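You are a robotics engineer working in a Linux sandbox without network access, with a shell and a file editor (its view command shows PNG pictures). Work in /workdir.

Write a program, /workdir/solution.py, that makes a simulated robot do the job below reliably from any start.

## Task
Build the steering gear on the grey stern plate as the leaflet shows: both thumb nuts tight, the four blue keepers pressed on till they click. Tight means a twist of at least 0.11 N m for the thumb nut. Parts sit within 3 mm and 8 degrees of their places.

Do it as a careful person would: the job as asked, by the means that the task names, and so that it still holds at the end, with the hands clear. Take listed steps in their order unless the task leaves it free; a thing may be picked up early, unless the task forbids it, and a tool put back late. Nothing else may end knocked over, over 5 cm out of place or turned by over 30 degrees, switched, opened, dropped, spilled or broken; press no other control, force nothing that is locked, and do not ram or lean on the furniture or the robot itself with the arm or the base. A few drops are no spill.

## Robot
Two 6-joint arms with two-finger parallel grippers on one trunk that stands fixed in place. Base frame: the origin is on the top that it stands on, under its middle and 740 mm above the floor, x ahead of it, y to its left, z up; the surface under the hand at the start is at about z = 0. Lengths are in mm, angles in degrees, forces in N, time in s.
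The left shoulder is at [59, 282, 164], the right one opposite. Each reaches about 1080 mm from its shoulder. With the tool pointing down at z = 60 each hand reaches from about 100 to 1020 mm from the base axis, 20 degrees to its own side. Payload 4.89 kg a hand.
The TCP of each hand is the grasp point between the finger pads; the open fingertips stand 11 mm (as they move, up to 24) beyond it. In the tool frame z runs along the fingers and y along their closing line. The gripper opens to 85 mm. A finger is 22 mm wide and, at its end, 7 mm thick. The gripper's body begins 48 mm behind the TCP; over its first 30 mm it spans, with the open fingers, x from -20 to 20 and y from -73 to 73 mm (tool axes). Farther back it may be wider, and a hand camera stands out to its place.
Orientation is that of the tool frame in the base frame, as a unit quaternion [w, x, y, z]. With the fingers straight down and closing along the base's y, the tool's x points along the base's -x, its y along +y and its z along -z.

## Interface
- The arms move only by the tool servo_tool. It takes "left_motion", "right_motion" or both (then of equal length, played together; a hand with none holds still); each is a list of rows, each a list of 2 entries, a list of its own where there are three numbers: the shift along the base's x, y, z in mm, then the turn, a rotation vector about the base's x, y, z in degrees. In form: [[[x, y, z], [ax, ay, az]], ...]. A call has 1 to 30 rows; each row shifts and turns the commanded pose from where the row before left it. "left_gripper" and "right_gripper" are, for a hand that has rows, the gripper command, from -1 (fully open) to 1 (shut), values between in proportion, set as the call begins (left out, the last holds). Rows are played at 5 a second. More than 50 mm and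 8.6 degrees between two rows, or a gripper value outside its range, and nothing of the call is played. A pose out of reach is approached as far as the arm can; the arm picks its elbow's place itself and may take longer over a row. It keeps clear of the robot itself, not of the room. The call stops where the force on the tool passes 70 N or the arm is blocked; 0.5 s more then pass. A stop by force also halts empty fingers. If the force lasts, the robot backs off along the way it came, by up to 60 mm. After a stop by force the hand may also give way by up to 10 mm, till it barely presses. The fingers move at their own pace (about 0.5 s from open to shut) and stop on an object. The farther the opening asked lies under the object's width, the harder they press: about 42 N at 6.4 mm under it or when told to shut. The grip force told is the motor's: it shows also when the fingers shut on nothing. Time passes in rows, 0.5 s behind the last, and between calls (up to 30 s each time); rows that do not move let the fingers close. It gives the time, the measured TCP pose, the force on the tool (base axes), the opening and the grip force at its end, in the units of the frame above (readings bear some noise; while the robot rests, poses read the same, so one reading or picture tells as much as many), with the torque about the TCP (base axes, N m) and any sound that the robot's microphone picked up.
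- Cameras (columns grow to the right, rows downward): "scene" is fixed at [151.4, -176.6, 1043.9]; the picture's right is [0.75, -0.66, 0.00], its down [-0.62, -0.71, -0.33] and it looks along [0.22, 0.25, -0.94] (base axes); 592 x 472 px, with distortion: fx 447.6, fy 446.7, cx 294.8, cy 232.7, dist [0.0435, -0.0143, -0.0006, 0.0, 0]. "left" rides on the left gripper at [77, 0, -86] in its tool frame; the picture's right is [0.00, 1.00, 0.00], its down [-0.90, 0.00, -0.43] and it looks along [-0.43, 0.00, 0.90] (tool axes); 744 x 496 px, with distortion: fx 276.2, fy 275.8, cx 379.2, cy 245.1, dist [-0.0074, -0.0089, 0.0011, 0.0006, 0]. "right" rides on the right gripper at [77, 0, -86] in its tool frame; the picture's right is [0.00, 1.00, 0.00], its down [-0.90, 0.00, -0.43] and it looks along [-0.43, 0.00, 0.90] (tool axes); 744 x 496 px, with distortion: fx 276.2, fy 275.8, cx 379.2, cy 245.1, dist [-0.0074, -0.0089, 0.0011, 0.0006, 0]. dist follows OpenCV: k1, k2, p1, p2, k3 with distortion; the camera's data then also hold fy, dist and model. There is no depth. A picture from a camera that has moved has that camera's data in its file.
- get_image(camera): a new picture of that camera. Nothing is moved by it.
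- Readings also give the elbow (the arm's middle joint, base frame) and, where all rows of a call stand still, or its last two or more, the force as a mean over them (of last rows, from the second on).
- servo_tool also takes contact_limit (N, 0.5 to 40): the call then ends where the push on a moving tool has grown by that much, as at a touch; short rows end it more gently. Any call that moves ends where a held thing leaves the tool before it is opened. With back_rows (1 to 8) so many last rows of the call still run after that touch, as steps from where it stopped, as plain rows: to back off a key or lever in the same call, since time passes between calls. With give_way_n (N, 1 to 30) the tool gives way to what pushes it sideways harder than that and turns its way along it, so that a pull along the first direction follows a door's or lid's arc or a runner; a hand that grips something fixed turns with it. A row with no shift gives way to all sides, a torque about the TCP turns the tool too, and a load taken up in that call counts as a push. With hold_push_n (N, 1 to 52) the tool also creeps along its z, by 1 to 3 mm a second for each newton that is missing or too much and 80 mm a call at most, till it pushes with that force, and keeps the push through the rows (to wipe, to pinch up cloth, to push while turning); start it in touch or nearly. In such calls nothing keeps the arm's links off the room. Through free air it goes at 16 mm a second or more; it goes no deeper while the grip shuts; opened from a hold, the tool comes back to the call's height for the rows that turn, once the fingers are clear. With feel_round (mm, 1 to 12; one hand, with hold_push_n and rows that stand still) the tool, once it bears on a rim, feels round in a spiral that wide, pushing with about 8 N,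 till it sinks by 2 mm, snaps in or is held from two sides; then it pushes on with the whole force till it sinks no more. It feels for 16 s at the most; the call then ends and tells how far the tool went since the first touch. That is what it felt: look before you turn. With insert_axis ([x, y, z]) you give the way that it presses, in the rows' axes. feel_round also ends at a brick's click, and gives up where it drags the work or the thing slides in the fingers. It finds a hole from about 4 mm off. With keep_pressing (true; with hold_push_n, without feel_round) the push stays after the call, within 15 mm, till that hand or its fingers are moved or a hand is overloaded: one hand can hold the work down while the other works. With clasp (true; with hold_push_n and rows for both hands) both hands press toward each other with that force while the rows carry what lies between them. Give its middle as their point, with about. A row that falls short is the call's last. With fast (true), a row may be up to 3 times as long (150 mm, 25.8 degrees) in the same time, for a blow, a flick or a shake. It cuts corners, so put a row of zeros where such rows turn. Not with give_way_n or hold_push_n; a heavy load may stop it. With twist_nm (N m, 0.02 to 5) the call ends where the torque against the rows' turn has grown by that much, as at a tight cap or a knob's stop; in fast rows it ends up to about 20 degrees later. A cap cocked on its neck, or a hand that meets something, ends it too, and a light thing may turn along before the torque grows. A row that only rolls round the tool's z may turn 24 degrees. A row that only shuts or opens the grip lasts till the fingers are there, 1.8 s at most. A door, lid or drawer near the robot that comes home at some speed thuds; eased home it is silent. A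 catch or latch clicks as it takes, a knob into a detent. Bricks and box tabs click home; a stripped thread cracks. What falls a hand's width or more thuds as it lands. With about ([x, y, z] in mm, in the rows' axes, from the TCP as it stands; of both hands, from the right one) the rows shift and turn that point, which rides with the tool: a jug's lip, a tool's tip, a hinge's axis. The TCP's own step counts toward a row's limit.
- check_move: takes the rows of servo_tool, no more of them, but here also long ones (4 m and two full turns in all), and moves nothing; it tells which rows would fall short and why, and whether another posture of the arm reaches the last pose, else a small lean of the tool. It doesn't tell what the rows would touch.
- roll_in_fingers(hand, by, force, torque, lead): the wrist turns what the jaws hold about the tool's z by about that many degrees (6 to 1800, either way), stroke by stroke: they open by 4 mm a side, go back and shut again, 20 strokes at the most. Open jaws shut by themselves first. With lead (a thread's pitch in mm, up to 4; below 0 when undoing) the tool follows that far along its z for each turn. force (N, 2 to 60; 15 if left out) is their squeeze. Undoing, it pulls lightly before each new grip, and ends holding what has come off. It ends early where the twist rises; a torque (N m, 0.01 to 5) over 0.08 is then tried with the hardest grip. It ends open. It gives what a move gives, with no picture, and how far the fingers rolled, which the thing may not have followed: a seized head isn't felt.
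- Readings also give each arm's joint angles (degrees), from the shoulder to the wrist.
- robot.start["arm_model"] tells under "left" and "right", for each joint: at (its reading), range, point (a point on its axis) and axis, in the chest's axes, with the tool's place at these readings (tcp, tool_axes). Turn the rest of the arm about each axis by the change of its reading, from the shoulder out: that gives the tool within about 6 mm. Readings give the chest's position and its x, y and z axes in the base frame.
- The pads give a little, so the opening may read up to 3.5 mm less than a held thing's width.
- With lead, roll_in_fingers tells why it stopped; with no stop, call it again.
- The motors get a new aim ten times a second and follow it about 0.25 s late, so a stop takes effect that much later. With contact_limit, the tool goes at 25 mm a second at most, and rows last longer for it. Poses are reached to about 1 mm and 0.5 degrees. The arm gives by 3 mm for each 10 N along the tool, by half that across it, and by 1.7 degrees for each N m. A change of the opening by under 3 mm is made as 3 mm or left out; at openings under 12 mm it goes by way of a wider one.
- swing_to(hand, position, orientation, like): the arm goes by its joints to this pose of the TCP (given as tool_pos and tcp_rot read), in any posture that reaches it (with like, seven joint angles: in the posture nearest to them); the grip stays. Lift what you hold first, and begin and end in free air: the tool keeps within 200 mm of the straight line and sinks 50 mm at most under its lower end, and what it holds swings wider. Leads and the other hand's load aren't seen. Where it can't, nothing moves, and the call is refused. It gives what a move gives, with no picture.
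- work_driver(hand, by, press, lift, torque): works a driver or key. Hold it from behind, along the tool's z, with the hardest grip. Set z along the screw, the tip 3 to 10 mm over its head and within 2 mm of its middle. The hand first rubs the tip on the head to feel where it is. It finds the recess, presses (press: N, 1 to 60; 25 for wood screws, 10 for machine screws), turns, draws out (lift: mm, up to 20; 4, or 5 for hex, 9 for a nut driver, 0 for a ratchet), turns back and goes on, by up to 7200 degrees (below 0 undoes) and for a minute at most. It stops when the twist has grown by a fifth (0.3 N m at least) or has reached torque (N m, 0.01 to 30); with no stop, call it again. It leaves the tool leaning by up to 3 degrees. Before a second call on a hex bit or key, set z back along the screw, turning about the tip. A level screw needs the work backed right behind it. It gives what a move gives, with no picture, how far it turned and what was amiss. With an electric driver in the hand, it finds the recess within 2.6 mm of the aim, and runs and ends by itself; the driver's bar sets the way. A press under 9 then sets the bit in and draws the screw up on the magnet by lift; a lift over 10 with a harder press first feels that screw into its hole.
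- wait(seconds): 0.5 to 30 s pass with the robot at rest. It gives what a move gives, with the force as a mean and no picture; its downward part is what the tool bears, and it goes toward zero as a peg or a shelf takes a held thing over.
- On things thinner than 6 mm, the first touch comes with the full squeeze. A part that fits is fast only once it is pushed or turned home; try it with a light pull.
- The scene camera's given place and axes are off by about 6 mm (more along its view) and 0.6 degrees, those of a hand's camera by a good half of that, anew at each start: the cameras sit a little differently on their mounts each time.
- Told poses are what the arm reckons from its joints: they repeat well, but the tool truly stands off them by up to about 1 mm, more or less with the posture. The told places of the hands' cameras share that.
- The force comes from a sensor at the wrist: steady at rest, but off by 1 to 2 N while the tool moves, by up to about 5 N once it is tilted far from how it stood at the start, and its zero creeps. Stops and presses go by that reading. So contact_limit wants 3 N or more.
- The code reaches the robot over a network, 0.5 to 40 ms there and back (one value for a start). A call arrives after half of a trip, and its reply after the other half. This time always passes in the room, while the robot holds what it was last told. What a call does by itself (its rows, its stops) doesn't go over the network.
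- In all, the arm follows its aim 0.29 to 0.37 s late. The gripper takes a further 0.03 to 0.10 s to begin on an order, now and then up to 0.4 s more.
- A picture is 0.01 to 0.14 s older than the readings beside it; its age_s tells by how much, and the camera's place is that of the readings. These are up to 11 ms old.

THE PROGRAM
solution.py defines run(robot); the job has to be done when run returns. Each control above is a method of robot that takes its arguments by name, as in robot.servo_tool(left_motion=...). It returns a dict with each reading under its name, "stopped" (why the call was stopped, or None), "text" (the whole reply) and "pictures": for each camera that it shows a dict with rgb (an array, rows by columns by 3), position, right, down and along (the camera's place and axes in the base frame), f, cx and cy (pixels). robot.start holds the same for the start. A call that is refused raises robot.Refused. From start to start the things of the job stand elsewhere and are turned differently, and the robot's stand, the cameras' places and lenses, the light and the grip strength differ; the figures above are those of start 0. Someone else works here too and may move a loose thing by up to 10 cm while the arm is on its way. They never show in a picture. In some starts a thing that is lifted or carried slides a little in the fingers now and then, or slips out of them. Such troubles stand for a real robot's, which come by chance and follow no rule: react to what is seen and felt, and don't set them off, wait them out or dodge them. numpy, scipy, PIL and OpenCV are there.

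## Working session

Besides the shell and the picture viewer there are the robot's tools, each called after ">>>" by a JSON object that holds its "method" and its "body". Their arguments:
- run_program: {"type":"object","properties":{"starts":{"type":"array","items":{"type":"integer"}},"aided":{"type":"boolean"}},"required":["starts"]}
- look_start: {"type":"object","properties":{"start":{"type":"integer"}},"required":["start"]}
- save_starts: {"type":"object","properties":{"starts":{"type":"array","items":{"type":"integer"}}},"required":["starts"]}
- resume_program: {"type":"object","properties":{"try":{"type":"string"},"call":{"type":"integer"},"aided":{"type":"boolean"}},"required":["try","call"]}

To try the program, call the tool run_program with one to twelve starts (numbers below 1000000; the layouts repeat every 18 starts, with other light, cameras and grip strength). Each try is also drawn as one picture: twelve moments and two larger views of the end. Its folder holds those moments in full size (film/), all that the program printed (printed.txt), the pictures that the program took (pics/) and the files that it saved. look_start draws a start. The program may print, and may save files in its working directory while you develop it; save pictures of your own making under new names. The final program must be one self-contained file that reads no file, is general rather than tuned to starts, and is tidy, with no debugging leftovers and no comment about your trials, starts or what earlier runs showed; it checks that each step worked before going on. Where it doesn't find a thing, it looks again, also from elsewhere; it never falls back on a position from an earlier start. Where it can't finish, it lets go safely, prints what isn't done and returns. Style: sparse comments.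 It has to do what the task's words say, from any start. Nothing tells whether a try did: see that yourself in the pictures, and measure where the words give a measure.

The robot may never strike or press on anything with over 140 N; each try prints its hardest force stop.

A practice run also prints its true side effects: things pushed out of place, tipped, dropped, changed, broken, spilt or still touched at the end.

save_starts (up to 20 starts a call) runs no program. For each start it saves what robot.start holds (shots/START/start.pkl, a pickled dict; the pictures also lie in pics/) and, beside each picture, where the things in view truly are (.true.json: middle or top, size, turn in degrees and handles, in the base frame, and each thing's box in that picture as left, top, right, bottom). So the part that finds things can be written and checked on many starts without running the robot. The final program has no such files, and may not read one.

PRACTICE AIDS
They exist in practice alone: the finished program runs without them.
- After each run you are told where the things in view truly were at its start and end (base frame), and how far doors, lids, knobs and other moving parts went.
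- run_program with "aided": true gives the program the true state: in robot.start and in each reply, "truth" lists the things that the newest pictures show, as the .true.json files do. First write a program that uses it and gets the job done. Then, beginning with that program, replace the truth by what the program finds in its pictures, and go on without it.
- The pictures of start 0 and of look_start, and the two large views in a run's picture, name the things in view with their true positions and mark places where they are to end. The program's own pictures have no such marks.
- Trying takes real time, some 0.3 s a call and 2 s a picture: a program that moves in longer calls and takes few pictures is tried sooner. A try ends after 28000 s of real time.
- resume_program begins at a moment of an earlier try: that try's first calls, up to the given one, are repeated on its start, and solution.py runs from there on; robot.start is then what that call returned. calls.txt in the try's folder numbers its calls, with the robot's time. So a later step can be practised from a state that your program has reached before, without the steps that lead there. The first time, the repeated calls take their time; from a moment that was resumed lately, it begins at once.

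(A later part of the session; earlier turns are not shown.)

```bash
cd /workdir && ls && wc -l src/*.py
```

```text
build.py
cal0.pkl
col.pkl
core.py
dev1.py
dev2.py
dev3.py
dev_fit.py
dev_log.py
dev_rec.py
dev_state.py
dv.py
ed.py
lg.py
lib0.py
log.txt
m1.py
m2.py
m3.py
m4.py
mkstate.py
mont.py
o1.txt
o2.txt
pics
plate_fit.pkl
runs
shots
sm.py
solution.py
src
src_015
start0
t1.py
t10.py
t11.py
t12.py
t13.py
t2.py
t3.py
t4.py
t5.py
t6.py
t7.py
t8.py
t9.py
v
vz.py
    89 src/a_geom.py
   148 src/b_shape.py
    99 src/c_parts.py
   227 src/d_vision.py
   199 src/e_arm.py
   177 src/f_cell.py
   262 src/g_find.py
   140 src/h_survey.py
   204 src/i_grasp.py
   185 src/j_hands.py
   194 src/k_build.py
   264 src/l_fasten.py
  2188 total
```

```bash
cd /workdir && cat src/l_fasten.py
```

```text
# ---------------------------------------------------------------- fastening, and the whole job

NUT_GRIP_LEVEL, NUT_LIGHT_GAP, NUT_OPEN_GAP = 66.5, 18.5, 31.0
RUN_TWIST, TIGHT_TWIST, PROOF_TWIST = 0.1, 0.25, 0.18
TOPS = {"red tiller": 18, "green tiller": 18, "horn": 14, "keeper": 13}


def prod(point, azimuth, lean):
    """The leaning tool pose whose shut fingertips touch a point with their lower edge."""
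    R = rot(Z, azimuth) @ rot(Y, lean) @ upright(180)
    return Pose(point - R @ (11, 0, tip_reach(0)), R)


class Builder(Fitter):
    def __init__(self, robot):
        super().__init__(robot)
        self.seats, self.centred = leaflet_seats(), False

    def wrench(self, centre):
        """The arm that can turn widest round an upright place, its pose in mid turn, and half of the turn."""
        for half in (130, 90, 45):
            options = []
            for arm, yaw in itertools.product(self.arms, ALL_ROUND):
                tool = Pose(centre, upright(yaw))
                q = arm.joints(tool)
                if q is not None and abs(q[5]) + half < 165:
                    options.append((self.strain(arm, tool), arm, tool))
            for strain, arm, tool in sorted(options, key=lambda option: option[0]):
                turns = [tool.turned(rot(Z, turn)) for turn in np.linspace(-half, half, 9)]
                if strain < np.inf and all(self.clear(arm, pose, hand=False, alone=True) for pose in turns):
                    self.make_way(arm, turns, 30)
                    return arm, tool, half
        raise Trouble("there is no room to turn the nut")

    def tighten(self, seat):
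        """Runs a nut down in strokes with a light grip, tightens it with a hard one, and tries whether it holds."""
        centre = self.plate.pose((*seat.at[:2], NUT_GRIP_LEVEL + tip_reach(21)))
        arm, tool, half = self.wrench(centre)
        arm.grip(NUT_OPEN_GAP)
        self.travel(arm, tool.shifted(Z * 25))
        if arm.feel(-Z * 25, 4, 5):
            raise Trouble("the fingers met something on the way to the nut")
        turned = 0
        for _ in range(40):
            arm.roll(wrap(heading(arm.aim.R[:, 0]) - heading(tool.R[:, 0])) - half, 23.5, NUT_OPEN_GAP,
                     np.clip(centre[2] - arm.aim.p[2], -3, 3))
            stiff, stroke = arm.roll(2 * half - 45, 23.5, NUT_LIGHT_GAP, -0.8, twist_nm=RUN_TWIST)
            turned += stroke
            if not 19 < arm.gap < 23.5 and not stiff:
                arm.grip(0)
                if arm.gap < 17:
                    self.unseat(seat)
                    raise Trouble("the nut isn't on its stud")
            overdue = turned > 2600
            if (stiff or overdue) and (arm.roll(36, 2, 0, twist_nm=TIGHT_TWIST)[0] or overdue):
                arm.rest(1.0)
                held, slip = arm.roll(8, 1, 0, twist_nm=PROOF_TWIST)
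                seat.fast = held and slip < 4
            if seat.fast or turned > 4000:
                break
        arm.grip(NUT_OPEN_GAP)
        arm.move(backed(arm.aim, 35), step=8)
        seat.part.pose = self.aim_for(seat, seat.part.pose)
        score = self.measure(seat.part, [], spreads(0.3, 0.3, 3, 0.5, 0.5, 4), 5)
        if not seat.fast or score > 0.6 and self.height(seat, seat.part) > 3:
            seat.fast = False
            raise Trouble("the nut doesn't get tight on the servo")

    def stances(self, points, support, keeper):
        """Arms and poses to hold the support down at one point and to press the keeper at the other, the best first."""
        options = {}
        for arm, role in itertools.product(self.arms, (0, 1)):
            options[arm, role], things = [], self.things(*(support, keeper)[:role + 1])
            for azimuth, lean in itertools.product(range(0, 360, 20), (15, 25, 35, 45)):
                pose = prod(points[role], azimuth, lean)
                cost = self.strain(arm, pose) + lean / 300
                if cost < np.inf and min(leeway(body, things, 5) for body in gripper_at(pose.shifted(-Z * 3 * role), 0)) > 2:
                    balls = np.delete(arm.balls(arm.joints(pose), 0), LINK_BALLS + np.array([0, 1, 4, 5]), 0)
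                    options[arm, role].append((cost, pose, balls))
        pairs = []
        for arm in self.arms:
            for (a, hold, own), (b, press, theirs) in itertools.product(options[arm, 0], options[self.other(arm), 1]):
                room = (cdist(own[:, :3], theirs[:, :3]) - own[:, 3:] - theirs[:, 3]).min()
                if room > 8:
                    pairs.append((a + b - min(room, 25) / 100, arm, hold, press))
        for _, arm, hold, press in sorted(pairs, key=lambda pair: pair[0]):
            if gripper_at(hold, 0)[0].clearance(gripper_at(press, 0)[0]) > 8:
                yield arm, hold, press

    def press_on(self, seat):
        """One hand holds the hub down, so that the arm stays level, while the other presses the keeper till it clicks."""
        keeper, (support,) = seat.part, seat.supports()
        away = unit((support.pose.p - keeper.pose.p) * (1, 1, 0))

        def points():
            return np.array([support.pose(Z * TOPS[support.name]) + 4.5 * away, keeper.pose(Z * TOPS["keeper"])])

        planned = points()
        holder, hold, press = next(self.stances(planned, support, keeper), (None,) * 3)
        if not holder:
            raise Trouble("there is no room to press the keeper on")
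        presser = self.other(holder)
        self.spurned.append((presser, press))
        for arm in self.arms:
            arm.grip(0)
            arm.clicked = False
        self.make_way(holder, [backed(hold, 50), hold], 25)
        self.travel(holder, backed(hold, 50))
        self.travel(presser, backed(press, 50), shoo=False)
        if self.measure(keeper, [support], spreads(1.5, 1.5, 1, 1, 1, 4), 6) < 0.55 or not self.sits(seat, keeper):
            raise Trouble("the keeper doesn't show on its pin")
        hold, press = [pose.shifted(shift + Z * rise) for pose, shift, rise in zip((hold, press), points() - planned, (3, 5))]
        holder.glide(backed(hold, 12), hold, step=10)
        presser.glide(backed(press, 12), press, step=10)
        holder.read(presser.rest())
        zeros = holder.force, presser.force
        if not holder.feel(-Z * 8, 0.7, 3):
            raise Trouble(f"the fingers don't meet the {support.name}")
        for push in (12, 32, 32):
            holder.bear(zeros[0], 2 * away - Z * push)
        for _ in range(16):
            load = presser.force - zeros[1]
            if load[2] > 22 or presser.at.p[2] < press.p[2] - 10:
                break
            presser.move(presser.aim.shifted(load * (1, 1, 0) / 8 - Z * 1.3), step=0.8)
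            presser.rest()
            if presser.clicked:
                seat.fast = True
                break
        for arm, pose in ((presser, press), (holder, hold)):
            arm.move(pose, step=1.5)
            arm.move(backed(pose, 45), step=15)
        seat.fast |= holder.clicked or presser.clicked
        score = self.measure(keeper, [support], spreads(1, 1, 1, 1, 1, 4), 4)
        if not seat.fast or score < 0.55:
            raise Trouble("the keeper hasn't clicked on")

    def straighten(self, seat, tolerance):
        """Turns a tiller or the horn by its hub to midships, with all that is linked to it; tells whether it is there."""
        part = seat.part
        for attempt in range(4):
            goal = part.pose.turned(rot(Z, heading(self.plate.pose.R[:, 0]) - heading(part.pose.R[:, 0])))
            if part.pose.gap_to(goal)[1] < tolerance * (1 + attempt / 3):
                return True
            self.costs = {}
            plan = self.plan(part, goal, (0,), 12, self.things(part))
            if not plan:
                break
            arm = plan.arm
            self.take(part, plan)
            turn = wrap(heading(self.plate.pose.R[:, 0]) - heading(part.pose.R[:, 0]))
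            arm.move(*[arm.aim.turned(rot(Z, turn * share), part.pose.p) for share in np.linspace(0, 1, 5)[1:]], turn=2)
            self.release(arm)
            self.review()
        return False

    def centre(self):
        self.review()
        green = next(seat for seat in self.seats if seat.kind == "green tiller")
        if all(seat.part for seat in self.seats):
            self.centred = self.straighten(green, 0.9)
        if not self.centred:
            raise Trouble("the gear doesn't stand amidships")

    def unseat(self, seat):
        """Gives up a seat's part, and what was fitted on it, to be looked for anew."""
        for other in self.seats:
            if other.part and any(below is seat for below, _ in other.on):
                self.unseat(other)
        self.lose(seat.part)
        seat.part, seat.fast, self.centred = None, False, False

    def review(self):
        """Looks which parts are in their seats, up to the first empty one, and how the linkage has swung."""
        def best(poses):
            near = self.things(seat.part)
            bodies = [refit(Body(SHAPES[seat.kind], pose, seat.kind), views, near, 5) for pose in poses]
            scores = [agreement(views, body, near, slack=1.0) for body in bodies]
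            scores = [score * min(1, count / 60) * self.sits(seat, body) for body, (score, count) in zip(bodies, scores)]
            return bodies[np.argmax(scores)], max(scores)

        views = self.look_round(self.plate.pose((-50, 0, 0)), 200, 55)
        fit(views, [], [self.plate], self.things(self.plate), reach=4)
        awaited = next((seat for seat in self.seats if not seat.part), None)
        for seat in self.seats:
            if not seat.part and not (seat is awaited and seat.kind in self.missing() and all(seat.supports())):
                continue
            pose = seat.part.pose if seat.part else seat.pose(self.plate.pose)
            poses = [pose] + [self.aim_for(seat, pose).shifted(Z * rise) for rise in (0, 4)]
            found, score = best(poses)
            if score < 0.75 and seat.kind in SWINGING:
                found, score = best(poses + [pose.turned(rot(Z, yaw)) for yaw in range(-180, 180, 5)])
            carrying = any(other.part and below is seat for other in self.seats for below, _ in other.on)
            if not seat.part and score > 0.7:
                seat.part = found
                self.parts.append(found)
                self.fitted.append(found)
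            if seat.part and score > 0.5:
                seat.part.pose, seat.part.views = found.pose, views
            elif seat.part and not (seat.fast or carrying):
                self.unseat(seat)

    def next_step(self):
        """What the leaflet asks for next, in words and as a call."""
        for seat in self.seats:
            if not seat.part:
                return f"fit the {seat.kind}", functools.partial(self.fit_in_line, seat)
            if seat.kind == "nut" and not seat.fast:
                return "tighten the nut", functools.partial(self.tighten, seat)
        for seat in self.seats:
            if seat.kind == "keeper" and not seat.fast:
                return "press the keeper on", functools.partial(self.press_on, seat)
        return None if self.centred else ("centre the linkage", self.centre)

    def fit_in_line(self, seat):
        for below, _ in seat.on if seat.kind in LINKS else ():
            if below.part:
                self.straighten(below, 6)
        if all(seat.supports()):
            self.fit_part(seat)

    def build(self):
        self.find_fixtures()
        self.search()
        self.work()

    def work(self):
        """Takes the steps in turn; after trouble it looks at how things stand, and goes on from there."""
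        failures = collections.Counter()
        while step := self.next_step():
            words, call = step
            try:
                call()
                self.spurned = []
            except Trouble as trouble:
                print(f"Trouble while trying to {words}: {trouble}")
                progress = sum(bool(seat.part) + seat.fast for seat in self.seats)
                failures[progress] += 1
                if failures[progress] > 5 or failures.total() > 25:
                    return
                by_plate = min(self.plate.distance(np.array([arm.at.p * (1, 1, 0) for arm in self.arms]))) < 120
                self.recover()
                if by_plate:
                    self.review()

    def finish(self):
        """Takes the hands clear and tells what isn't done."""
        self.recover()
        undone = [f"a {seat.kind} isn't fitted" for seat in self.seats if not seat.part]
        undone += [f"a {seat.kind} isn't fast" for seat in self.seats
                   if seat.part and seat.kind in ("nut", "keeper") and not seat.fast]
        undone += [] if self.centred else ["the linkage isn't centred"]
        print("Not done: " + "; ".join(undone) if undone else "The steering gear is built.")


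def run(robot):
    builder = Builder(robot)
    try:
        builder.build()
    except Exception as trouble:
        print(f"Stopped: {trouble!r}")
    builder.finish()
```

```bash
cd /workdir && cat src/a_geom.py src/e_arm.py src/f_cell.py
```

```text
"""Builds the model boat's steering gear on the stern plate (lengths in mm, angles in degrees)."""
import collections
import functools
import itertools
import re

import cv2
import numpy as np
from scipy import linalg, ndimage
from scipy.spatial.distance import cdist
from scipy.spatial.transform import Rotation

X, Y, Z = np.eye(3)
DOWN = np.diag([-1.0, 1.0, -1.0])
SIDES = ("left", "right")


class Trouble(Exception):
    """A step didn't work."""


# ---------------------------------------------------------------- geometry

def unit(v):
    v = np.asarray(v, float)
    return v / np.linalg.norm(v, axis=-1, keepdims=True)


def spin(vector):
    """Rotation matrix of a rotation vector in radians."""
    return cv2.Rodrigues(np.asarray(vector, float))[0]


def rot(axis, degrees):
    return spin(unit(axis) * np.radians(degrees))


def rotvec(matrix):
    return Rotation.from_matrix(matrix).as_rotvec()


def between(a, b):
    """The least rotation that takes direction a to direction b."""
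    axis = np.cross(a, b)
    if np.linalg.norm(axis) < 1e-9:
        return np.eye(3) if np.dot(a, b) > 0 else rot(np.cross(a, X if abs(a[0]) < 0.9 else Y), 180)
    return rot(axis, angle(a, b))


def angle(a, b):
    return np.degrees(np.arccos(np.clip(unit(a) @ unit(b), -1, 1)))


def heading(v):
    return np.degrees(np.arctan2(v[1], v[0]))


def wrap(degrees, period=360.0):
    return (degrees + period / 2) % period - period / 2


class Pose:
    def __init__(self, p=(0, 0, 0), R=None):
        self.p = np.array(p, float)
        self.R = np.eye(3) if R is None else np.array(R, float)

    def __matmul__(self, other):
        return Pose(self.p + self.R @ other.p, self.R @ other.R)

    def __call__(self, points):
        return np.asarray(points, float) @ self.R.T + self.p

    def local(self, points):
        return (np.asarray(points, float) - self.p) @ self.R

    def inv(self):
        return Pose(-self.p @ self.R, self.R.T)

    def shifted(self, shift):
        return Pose(self.p + shift, self.R)

    def turned(self, R, about=None):
        about = self.p if about is None else np.asarray(about, float)
        return Pose(about + R @ (self.p - about), R @ self.R)

    def gap_to(self, other):
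        """Distance and angle to another pose."""
        return np.linalg.norm(other.p - self.p), np.degrees(np.linalg.norm(rotvec(other.R @ self.R.T)))


# ---------------------------------------------------------------- arms

UPPER_ARM, FOREARM, WRIST_OFFSET, WRIST_LINK, TOOL_LENGTH = 425.0, 392.2, 133.3, 99.7, 242.0
CAMERA = Pose((77, 0, -86), np.array([[0, 1, 0], [-0.903, 0, -0.43], [-0.43, 0, 0.903]]).T)
STILL = [[0, 0, 0], [0, 0, 0]]
STIFFNESS = np.array([6.7, 6.7, 3.4])


def upright(yaw):
    return rot(Z, yaw) @ DOWN


def stepped(pose, row):
    return pose.turned(spin(np.radians(row[1]))).shifted(row[0])


class Arm:
    """One arm: its kinematics, its commanded and measured pose, and its plain moves."""

    def __init__(self, robot, side):
        self.robot, self.side = robot, side
        model = robot.start["arm_model"][side]
        self.base = np.add(model["point"][0], robot.start["chest position"])
        self.limits = np.delete(np.array(model["range"], float), 2, 0) + (4, -4)
        self.limits[4] = (18, 162)
        self.mirror = np.diag([1.0, 1.0 if side == "left" else -1.0, 1.0])
        self.mount = Mount()
        self.held, self.grasp, self.width, self.taken, self.booked = None, None, 0.0, None, []
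        self.clicked = False
        self.read(robot.start)
        self.aim = self.at
        self.opening = self.gap

    def read(self, reply):
        side = self.side
        w, x, y, z = reply[side + "_tcp_rot"]
        self.at = Pose(reply[side + "_tool_pos"] + self.mount.bias, Rotation.from_quat([x, y, z, w]).as_matrix())
        self.force = np.array(reply[side + "_force"], float)
        self.gap = float(reply[side + "_finger_gap"])
        self.clicked |= bool(re.search("heard.*(snap|click)", reply["text"]))
        if self.held:
            self.held.pose = self.at @ self.grasp
        return reply

    def joints(self, pose, strict=True):
        """Joint angles for a tool pose with the elbow up, or None; if strict, well inside their limits."""
        R = self.mirror @ pose.R @ self.mirror
        wrist = self.mirror @ (pose.p - self.base) - TOOL_LENGTH * R[:, 2]
        out = np.hypot(*wrist[:2])
        if out < WRIST_OFFSET + (40 if strict else 20):
            return None
        q1 = -heading(wrist) - np.degrees(np.arcsin(WRIST_OFFSET / out))
        back = rot(Z, q1)
        wrist, R = back @ wrist, back @ R
        q5 = 90 + np.degrees(np.arcsin(np.clip(R[1, 2], -1, 1)))
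        pitch = np.arctan2(-R[0, 2], -R[2, 2])
        x, z = wrist[0] - WRIST_LINK * np.cos(pitch), wrist[2] + WRIST_LINK * np.sin(pitch)
        bend = (x * x + z * z - UPPER_ARM ** 2 - FOREARM ** 2) / (2 * UPPER_ARM * FOREARM)
        if abs(bend) > (0.95 if strict else 0.99):
            return None
        q3 = np.arccos(bend)
        q2 = np.arctan2(x, z) - np.arctan2(FOREARM * np.sin(q3), UPPER_ARM + FOREARM * bend)
        q6 = heading((rot(X, 90 - q5) @ spin(-Y * pitch) @ R @ DOWN)[:, 0])
        q = np.array([wrap(q1), *np.degrees([q2, q3, q2 + q3 - pitch]), q5, q6])
        slack = -2.0 if strict else 3.5
        return q if ((q > self.limits[:, 0] - slack) & (q < self.limits[:, 1] + slack)).all() else None

    def forward(self, q):
        """The tool pose at joint angles, and balls (x, y, z, radius) that cover the arm's links."""
        a, b, pitch = np.radians([q[1], q[1] + q[2], q[1] + q[2] - q[3]])
        elbow = UPPER_ARM * np.array([np.sin(a), 0, np.cos(a)])
        first = elbow + FOREARM * np.array([np.sin(b), 0, np.cos(b)])
        second = first - Y * WRIST_OFFSET
        link = np.array([np.cos(pitch), 0, -np.sin(pitch)])
        third = second + WRIST_LINK * link
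        R = spin(Y * pitch) @ rot(X, q[4] - 90) @ rot(Z, q[5]) @ DOWN
        tool = R[:, 2]
        rods = ((-Z * 120, Z * 20, 64, 3), (-Y * 60, -Y * 150, 62, 2), (-Y * 138, elbow - Y * 138, 50, 8),
                (elbow - Y * 150, elbow, 62, 3), (elbow, first, 44, 8), (first + Y * 25, second, 44, 4),
                (second - 25 * link, third, 44, 3), (third - 25 * tool, third + 130 * tool, 42, 5))
        turn = self.mirror @ rot(Z, -q[0])
        balls = np.vstack([np.c_[np.linspace(start, end, count) @ turn.T + self.base, np.full(count, radius)]
                           for start, end, radius, count in rods])
        return Pose(turn @ (third + TOOL_LENGTH * tool) + self.base, turn @ R @ self.mirror), balls

    def rows(self, poses, step=45.0, turn=8.3):
        """Rows through the poses, in tenths of a millimetre and of a degree."""
        rows, last = [], self.aim
        for pose in poses:
            distance, swing = last.gap_to(pose)
            for left in range(int(max(1, np.ceil(distance / step - 0.1), np.ceil(swing / turn - 0.01))), 0, -1):
                row = np.round([(pose.p - last.p) / left, np.degrees(rotvec(pose.R @ last.R.T)) / left], 1)
                last = stepped(last, row)
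                rows.append(row.tolist())
        return rows

    def allowed(self, poses):
        """Whether the robot itself would let the tool pass through these poses."""
        poses = [poses[i] for i in np.unique(np.linspace(0, len(poses) - 1, 26).round().astype(int))]
        try:
            reply = self.robot.check_move(**{self.side + "_motion": self.rows(poses, 2000, 160)})
        except self.robot.Refused:
            return False
        return "fall short" not in reply["text"]

    def play(self, rows, gap=None, **options):
        """Plays rows, keeping track of the commanded pose; tells why they were stopped, if they were."""
        if gap is not None:
            self.opening = gap
            options[self.side + "_gripper"] = float(np.clip(1 - gap / 42.6, -1, 1))
        for i in range(0, len(rows), 30):
            part = rows[i:i + 30]
            stopped = self.read(self.robot.servo_tool(**{self.side + "_motion": part}, **options))["stopped"]
            if stopped:
                line = np.sum([row[0] for row in part], axis=0)
                rest = self.at.p - self.aim.p
                if "row's line" in stopped and line.any() and np.linalg.norm(np.cross(rest, unit(line))) < 2:
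                    turning = np.any([row[1] for row in part]) and self.aim.gap_to(self.at)[1] > 0.5
                    self.aim = Pose(self.aim.p + unit(line) * (rest @ unit(line)), self.at.R if turning else self.aim.R)
                else:
                    self.aim = self.at
                return stopped
            self.aim = functools.reduce(stepped, part, self.aim)
        return None

    def move(self, *poses, step=45.0, turn=8.3, gap=None, **options):
        return self.play(self.rows(poses, step, turn), gap, **options)

    def glide(self, *poses, **options):
        """A move through free air that has to arrive."""
        stopped = self.move(*poses, **options)
        off, askew = self.aim.gap_to(self.at)
        if not stopped and (off > 1.5 or askew > 1):
            self.rest()
            off, askew = self.aim.gap_to(self.at)
        if stopped or off > 3 or askew > 2:
            self.aim = self.at
            raise Trouble(f"the {self.side} arm didn't arrive: {stopped}")
        blend = spin(0.25 * rotvec(self.at.R @ self.aim.R.T))
        self.aim = self.aim.turned(blend).shifted(0.25 * (self.at.p - self.aim.p))

    def rest(self, seconds=0.5):
        return self.read(self.robot.wait(seconds=seconds))

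    def grip(self, gap):
        self.play([STILL], gap)

    def holds(self):
        return max(1.0, self.width - 5) < self.gap < self.width + 2.5

    def zigzag(self):
        """Shifts that come down on a place from side to side, which keeps the joints from sticking short of it."""
        across = unit(np.cross(Z, self.aim.p - self.base))
        return [side * across + up * Z for side, up in ((2, 6), (-1.5, 4.5), (1, 3), (-0.6, 1.5), (0, 0))]

    def steer(self, poses):
        """Goes through the poses, and once more if the last was missed."""
        self.glide(*poses, step=8, turn=3)
        error = (poses[-1].p - self.at.p) * (1, 1, 0)
        if np.linalg.norm(error) > 0.25:
            self.glide(*[pose.shifted(0.6 * error) for pose in poses], step=8, turn=3)

    def roll(self, degrees, pace, gap, rise=0.0, **options):
        """Sets the fingers, then turns the upright tool clockwise; tells whether a twist stopped it, and how far it got."""
        first, start = np.clip(degrees, -min(pace, 8), min(pace, 8)), self.aim
        count = int(np.ceil(abs(degrees - first) / pace))
        rows = [STILL, [[0, 0, round(rise, 1)], [0, 0, round(-first, 1)]]]
        rows += [[[0, 0, 0], [0, 0, round((first - degrees) / count, 1)]] for _ in range(count)]
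        stopped = self.play(rows, gap, **options) or ""
        return "torque grew" in stopped, degrees / 2 + wrap(heading(start.R[:, 0]) - heading(self.at.R[:, 0]) - degrees / 2)

    def feel(self, shift, step, limit):
        """Moves straight on till the push has grown by limit; tells whether it has."""
        stopped = self.move(self.aim.shifted(shift), step=step, contact_limit=limit)
        if stopped and "as much as was asked" not in stopped:
            raise Trouble(f"the {self.side} arm was stopped: {stopped}")
        return bool(stopped)

    def bear(self, zero, push):
        """Shifts the aim so that the tool, which touches something, pushes with about this force."""
        R = self.aim.R
        self.move(self.aim.shifted(R @ ((push + self.force - zero) @ R / STIFFNESS)), step=2)

    def bodies(self):
        return gripper_at(self.at, self.gap)

    def balls(self, q, gap=None):
        """Balls that cover the arm's links, its hand and what that holds."""
        pose, links = self.forward(q)
        h = (self.opening if gap is None else gap) / 2
        tip = tip_reach(2 * h)
        hand = [(0, side * y, z, r) for side in (1, -1)
                for y, z, r in ((h + 4, tip - 7, 15), (h + 9, tip - 29, 17), (h + 15, tip - 55, 25), (42, -80, 32))]
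        hand += [(0, 0, -66, 29), (80, 0, -105, 29), (50, 0, -113, 23), (-43, 0, -101, 30)]
        if self.held:
            hand += [(*self.grasp(ball[:3]), ball[3]) for ball in self.held.shape.balls]
        hand = np.array(hand)
        return np.vstack([links, np.c_[pose(hand[:, :3]), hand[:, 3]]])


# ---------------------------------------------------------------- moving about

OPEN = 85.2
LINK_BALLS = 36


def block(x0, x1, y0, y1, top, frame=Pose()):
    return Body(Shape([(x0, x1, y0, y1, 0, top)], step=max(10.0, (x1 - x0) / 30)), frame, "zone")


def viewpoint(target, azimuth, slant, distance, roll=0.0, squint=14.0):
    """The tool pose whose camera sees a target from a compass direction, slant off the vertical."""
    frame = rot(Z, azimuth - 180) @ rot(Y, -slant)
    R = frame @ rot(Z, roll) @ rot(Y, squint) @ DOWN
    return Pose(np.asarray(target) + distance * frame[:, 2] - R @ CAMERA.p, R)


def backed(pose, distance):
    return pose.shifted(-distance * pose.R[:, 2])


class Cell:
    """Both arms, what stands round them, and moves that keep clear of it."""

    def __init__(self, robot):
        self.arms = [Arm(robot, side) for side in SIDES]
        self.fixtures, self.parts = [Body(TRUNK, Pose(), "trunk")], []
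        mast = Body(Shape([], [(0, 0, 35, -100, 1000)], step=20), Pose((0, 0, 110), rot(Y, -18.5)), "zone")
        self.zones = [mast, block(-400, 260, -300, 300, 300, Pose((0, 0, 850)))]
        self.floor = 285.0
        self.random = np.random.default_rng(0)

    def other(self, arm):
        return self.arms[arm is self.arms[0]]

    def things(self, *but):
        """All that is known to stand on the table."""
        held = [arm.held for arm in self.arms]
        return [body for body in self.fixtures + self.parts if body not in but and body not in held]

    def now(self, arm):
        q = arm.joints(arm.aim, strict=False)
        if q is None:
            raise Trouble(f"the {arm.side} arm stands at the end of its reach")
        return q

    def room(self, arm, joints, gap=None, hand=True, alone=False):
        """The arm's least clearance at each set of joint angles; without hand, the fingers may be near things."""
        balls = np.array([arm.balls(q, gap) for q in joints])
        own = np.linalg.norm(balls[:, :13, None, :3] - balls[:, None, LINK_BALLS - 5:, :3], axis=3)
        own = (own - balls[:, :13, None, 3] - balls[:, None, LINK_BALLS - 5:, 3]).min((1, 2))
        balls = balls[:, 3:]
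        centres, radii = balls[..., :3].reshape(-1, 3), balls[..., 3]
        room = balls[..., 2].copy()
        room[:, LINK_BALLS - 3:] -= self.floor
        for body in self.things():
            room = np.minimum(room, body.distance(centres, 110).reshape(room.shape))
        if not hand:
            room[:, LINK_BALLS - 3:] = np.inf
        for body in self.zones:
            room = np.minimum(room, body.distance(centres, 110).reshape(room.shape))
        other = self.other(arm)
        theirs = np.vstack([other.balls(q) for q in [self.now(other)] + other.booked])[:3 if alone else None]
        room = np.minimum(room, (cdist(centres, theirs[:, :3]) - theirs[:, 3]).min(1).reshape(room.shape))
        return np.minimum((room - radii).min(1), own)

    def clear(self, arm, pose, margin=8.0, **options):
        q = arm.joints(pose)
        return q is not None and self.room(arm, [q], **options)[0] > margin

    def routes(self, arm, goal):
        """Ways to a pose, shortest first: straight up, across by the joints, straight down."""
        def column(pose, level):
            count = int(np.ceil(max(level - pose.p[2], 0) / 25))
            return [pose.shifted(Z * rise) for rise in np.linspace(0, max(level - pose.p[2], 0), count + 1)]

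        def usable(poses):
            joints = [arm.joints(pose, strict=False) for pose in poses]
            if any(q is None for q in joints):
                return False
            room = self.room(arm, joints, hand=False)
            return room.min() > min(6.0, room[0] - 1)

        def across(*stops):
            joints = np.vstack([np.linspace(a, b, 2 + int(np.abs((b - a) / (3, 3, 3, 5, 6, 8)).max()))[1:]
                                for a, b in zip(stops, stops[1:])])
            if min(self.room(arm, joints[::4]).min(), self.room(arm, stops).min()) > 9 < self.room(arm, joints).min():
                return [arm.forward(q)[0] for q in joints]

        ends = []
        for level in (0, 70, 105, 140, 180, 230, 320, 400):
            up, down = column(arm.aim, level), column(goal, level)
            if (len(up) + len(down) > 2 or not level) and usable(up) and usable(down):
                ends.append((up[1:], arm.joints(up[-1], strict=False), arm.joints(down[-1], strict=False), down[-2::-1]))
                middle = across(*ends[-1][1:3])
                if middle:
                    yield up[1:] + middle + down[-2::-1]
        ends = [end for end in ends if self.room(arm, end[1:3]).min() > 9]
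        for attempt in range(150 if ends else 0):
            up, a, b, down = ends[self.random.integers(len(ends))]
            vias = [a + (b - a) * share + self.random.normal((0, -12, -12, -10, 0, 0), (25, 20, 20, 25, 15, 20))
                    for share in np.sort(self.random.random(1 + attempt % 2))]
            middle = across(a, *np.clip(vias, *arm.limits.T), b)
            if middle:
                yield up + middle + down

    def travel(self, arm, goal, shoo=True):
        """Takes the tool to a pose; the other arm makes way if it has to."""
        if max(arm.aim.gap_to(goal)) < 0.01:
            return
        for route in itertools.islice(self.routes(arm, goal), 6):
            if arm.allowed(route):
                return arm.glide(*thinned(arm.aim, route))
        if not shoo:
            raise Trouble(f"the {arm.side} arm finds no way")
        self.make_way(arm, [goal])
        self.travel(arm, goal, shoo=False)

    def make_way(self, arm, poses, wanted=60.0):
        """Parks the other arm well away from where this one is and from these poses of it."""
        other = self.other(arm)
        joints = [q for q in (arm.joints(pose, strict=False) for pose in poses) if q is not None]
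        joints += [q + (self.now(arm) - q) * share for q in joints[:1] for share in (0.25, 0.5, 0.75, 1)]
        swept = np.vstack([arm.balls(q)[3:] for q in joints])

        def apart(q):
            balls = other.balls(q)[3:]
            return (cdist(balls[:, :3], swept[:, :3]) - balls[:, 3:] - swept[:, 3]).min()

        here = self.now(other)
        places = [np.array([q1, q2, q3, q2 + q3 + lift, 90, here[5] * 0.5]) for q1 in range(-160, 101, 20)
                  for q2, q3, lift in ((-10, 100, 0), (-35, 115, 30), (-10, 70, 60), (-40, 80, 70))]
        places = [q for q, room in zip(places, self.room(other, places, alone=True)) if room > 30]
        merit = [min(apart(q), wanted) - 0.05 * np.abs(q - here)[:4].sum() for q in places]
        for i in np.argsort(merit)[::-1][:8]:
            if merit[i] <= min(apart(here), wanted):
                return
            try:
                return self.travel(other, other.forward(places[i])[0], shoo=False)
            except Trouble:
                continue

    def look(self, arm):
        """A picture from the arm's camera, taken at rest."""
        other = self.other(arm)
        other.read(arm.rest())
        picture = arm.robot.get_image(camera=arm.side)["pictures"][arm.side]
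        balls = np.vstack([arm.forward(self.now(arm))[1][:LINK_BALLS - 12], other.forward(self.now(other))[1]])
        return View(picture, arm.mount, arm.bodies()[:2] + other.bodies(), balls)

    def look_from(self, choices, shoo=True):
        """A list with a picture from the first of these (arm, pose) that can be reached, if any can."""
        tries = 0
        for arm, pose in choices:
            if tries < 4 and self.clear(arm, pose, 10, alone=shoo):
                tries += 1
                try:
                    self.travel(arm, pose, shoo)
                except Trouble:
                    continue
                return [self.look(arm)]
        return []


def thinned(start, route):
    """The route with only as many poses as the rows need."""
    kept, skipped = [start], []
    for pose, after in zip(route, route[1:]):
        skipped.append(pose.p)
        distance, turn = kept[-1].gap_to(after)
        line = unit(after.p - kept[-1].p + 1e-9)
        if distance > 47 or turn > 8.2 or np.linalg.norm(np.cross(skipped - kept[-1].p, line), axis=1).max() > 1:
            kept.append(pose)
            skipped = []
    return kept[1:] + route[-1:]
```

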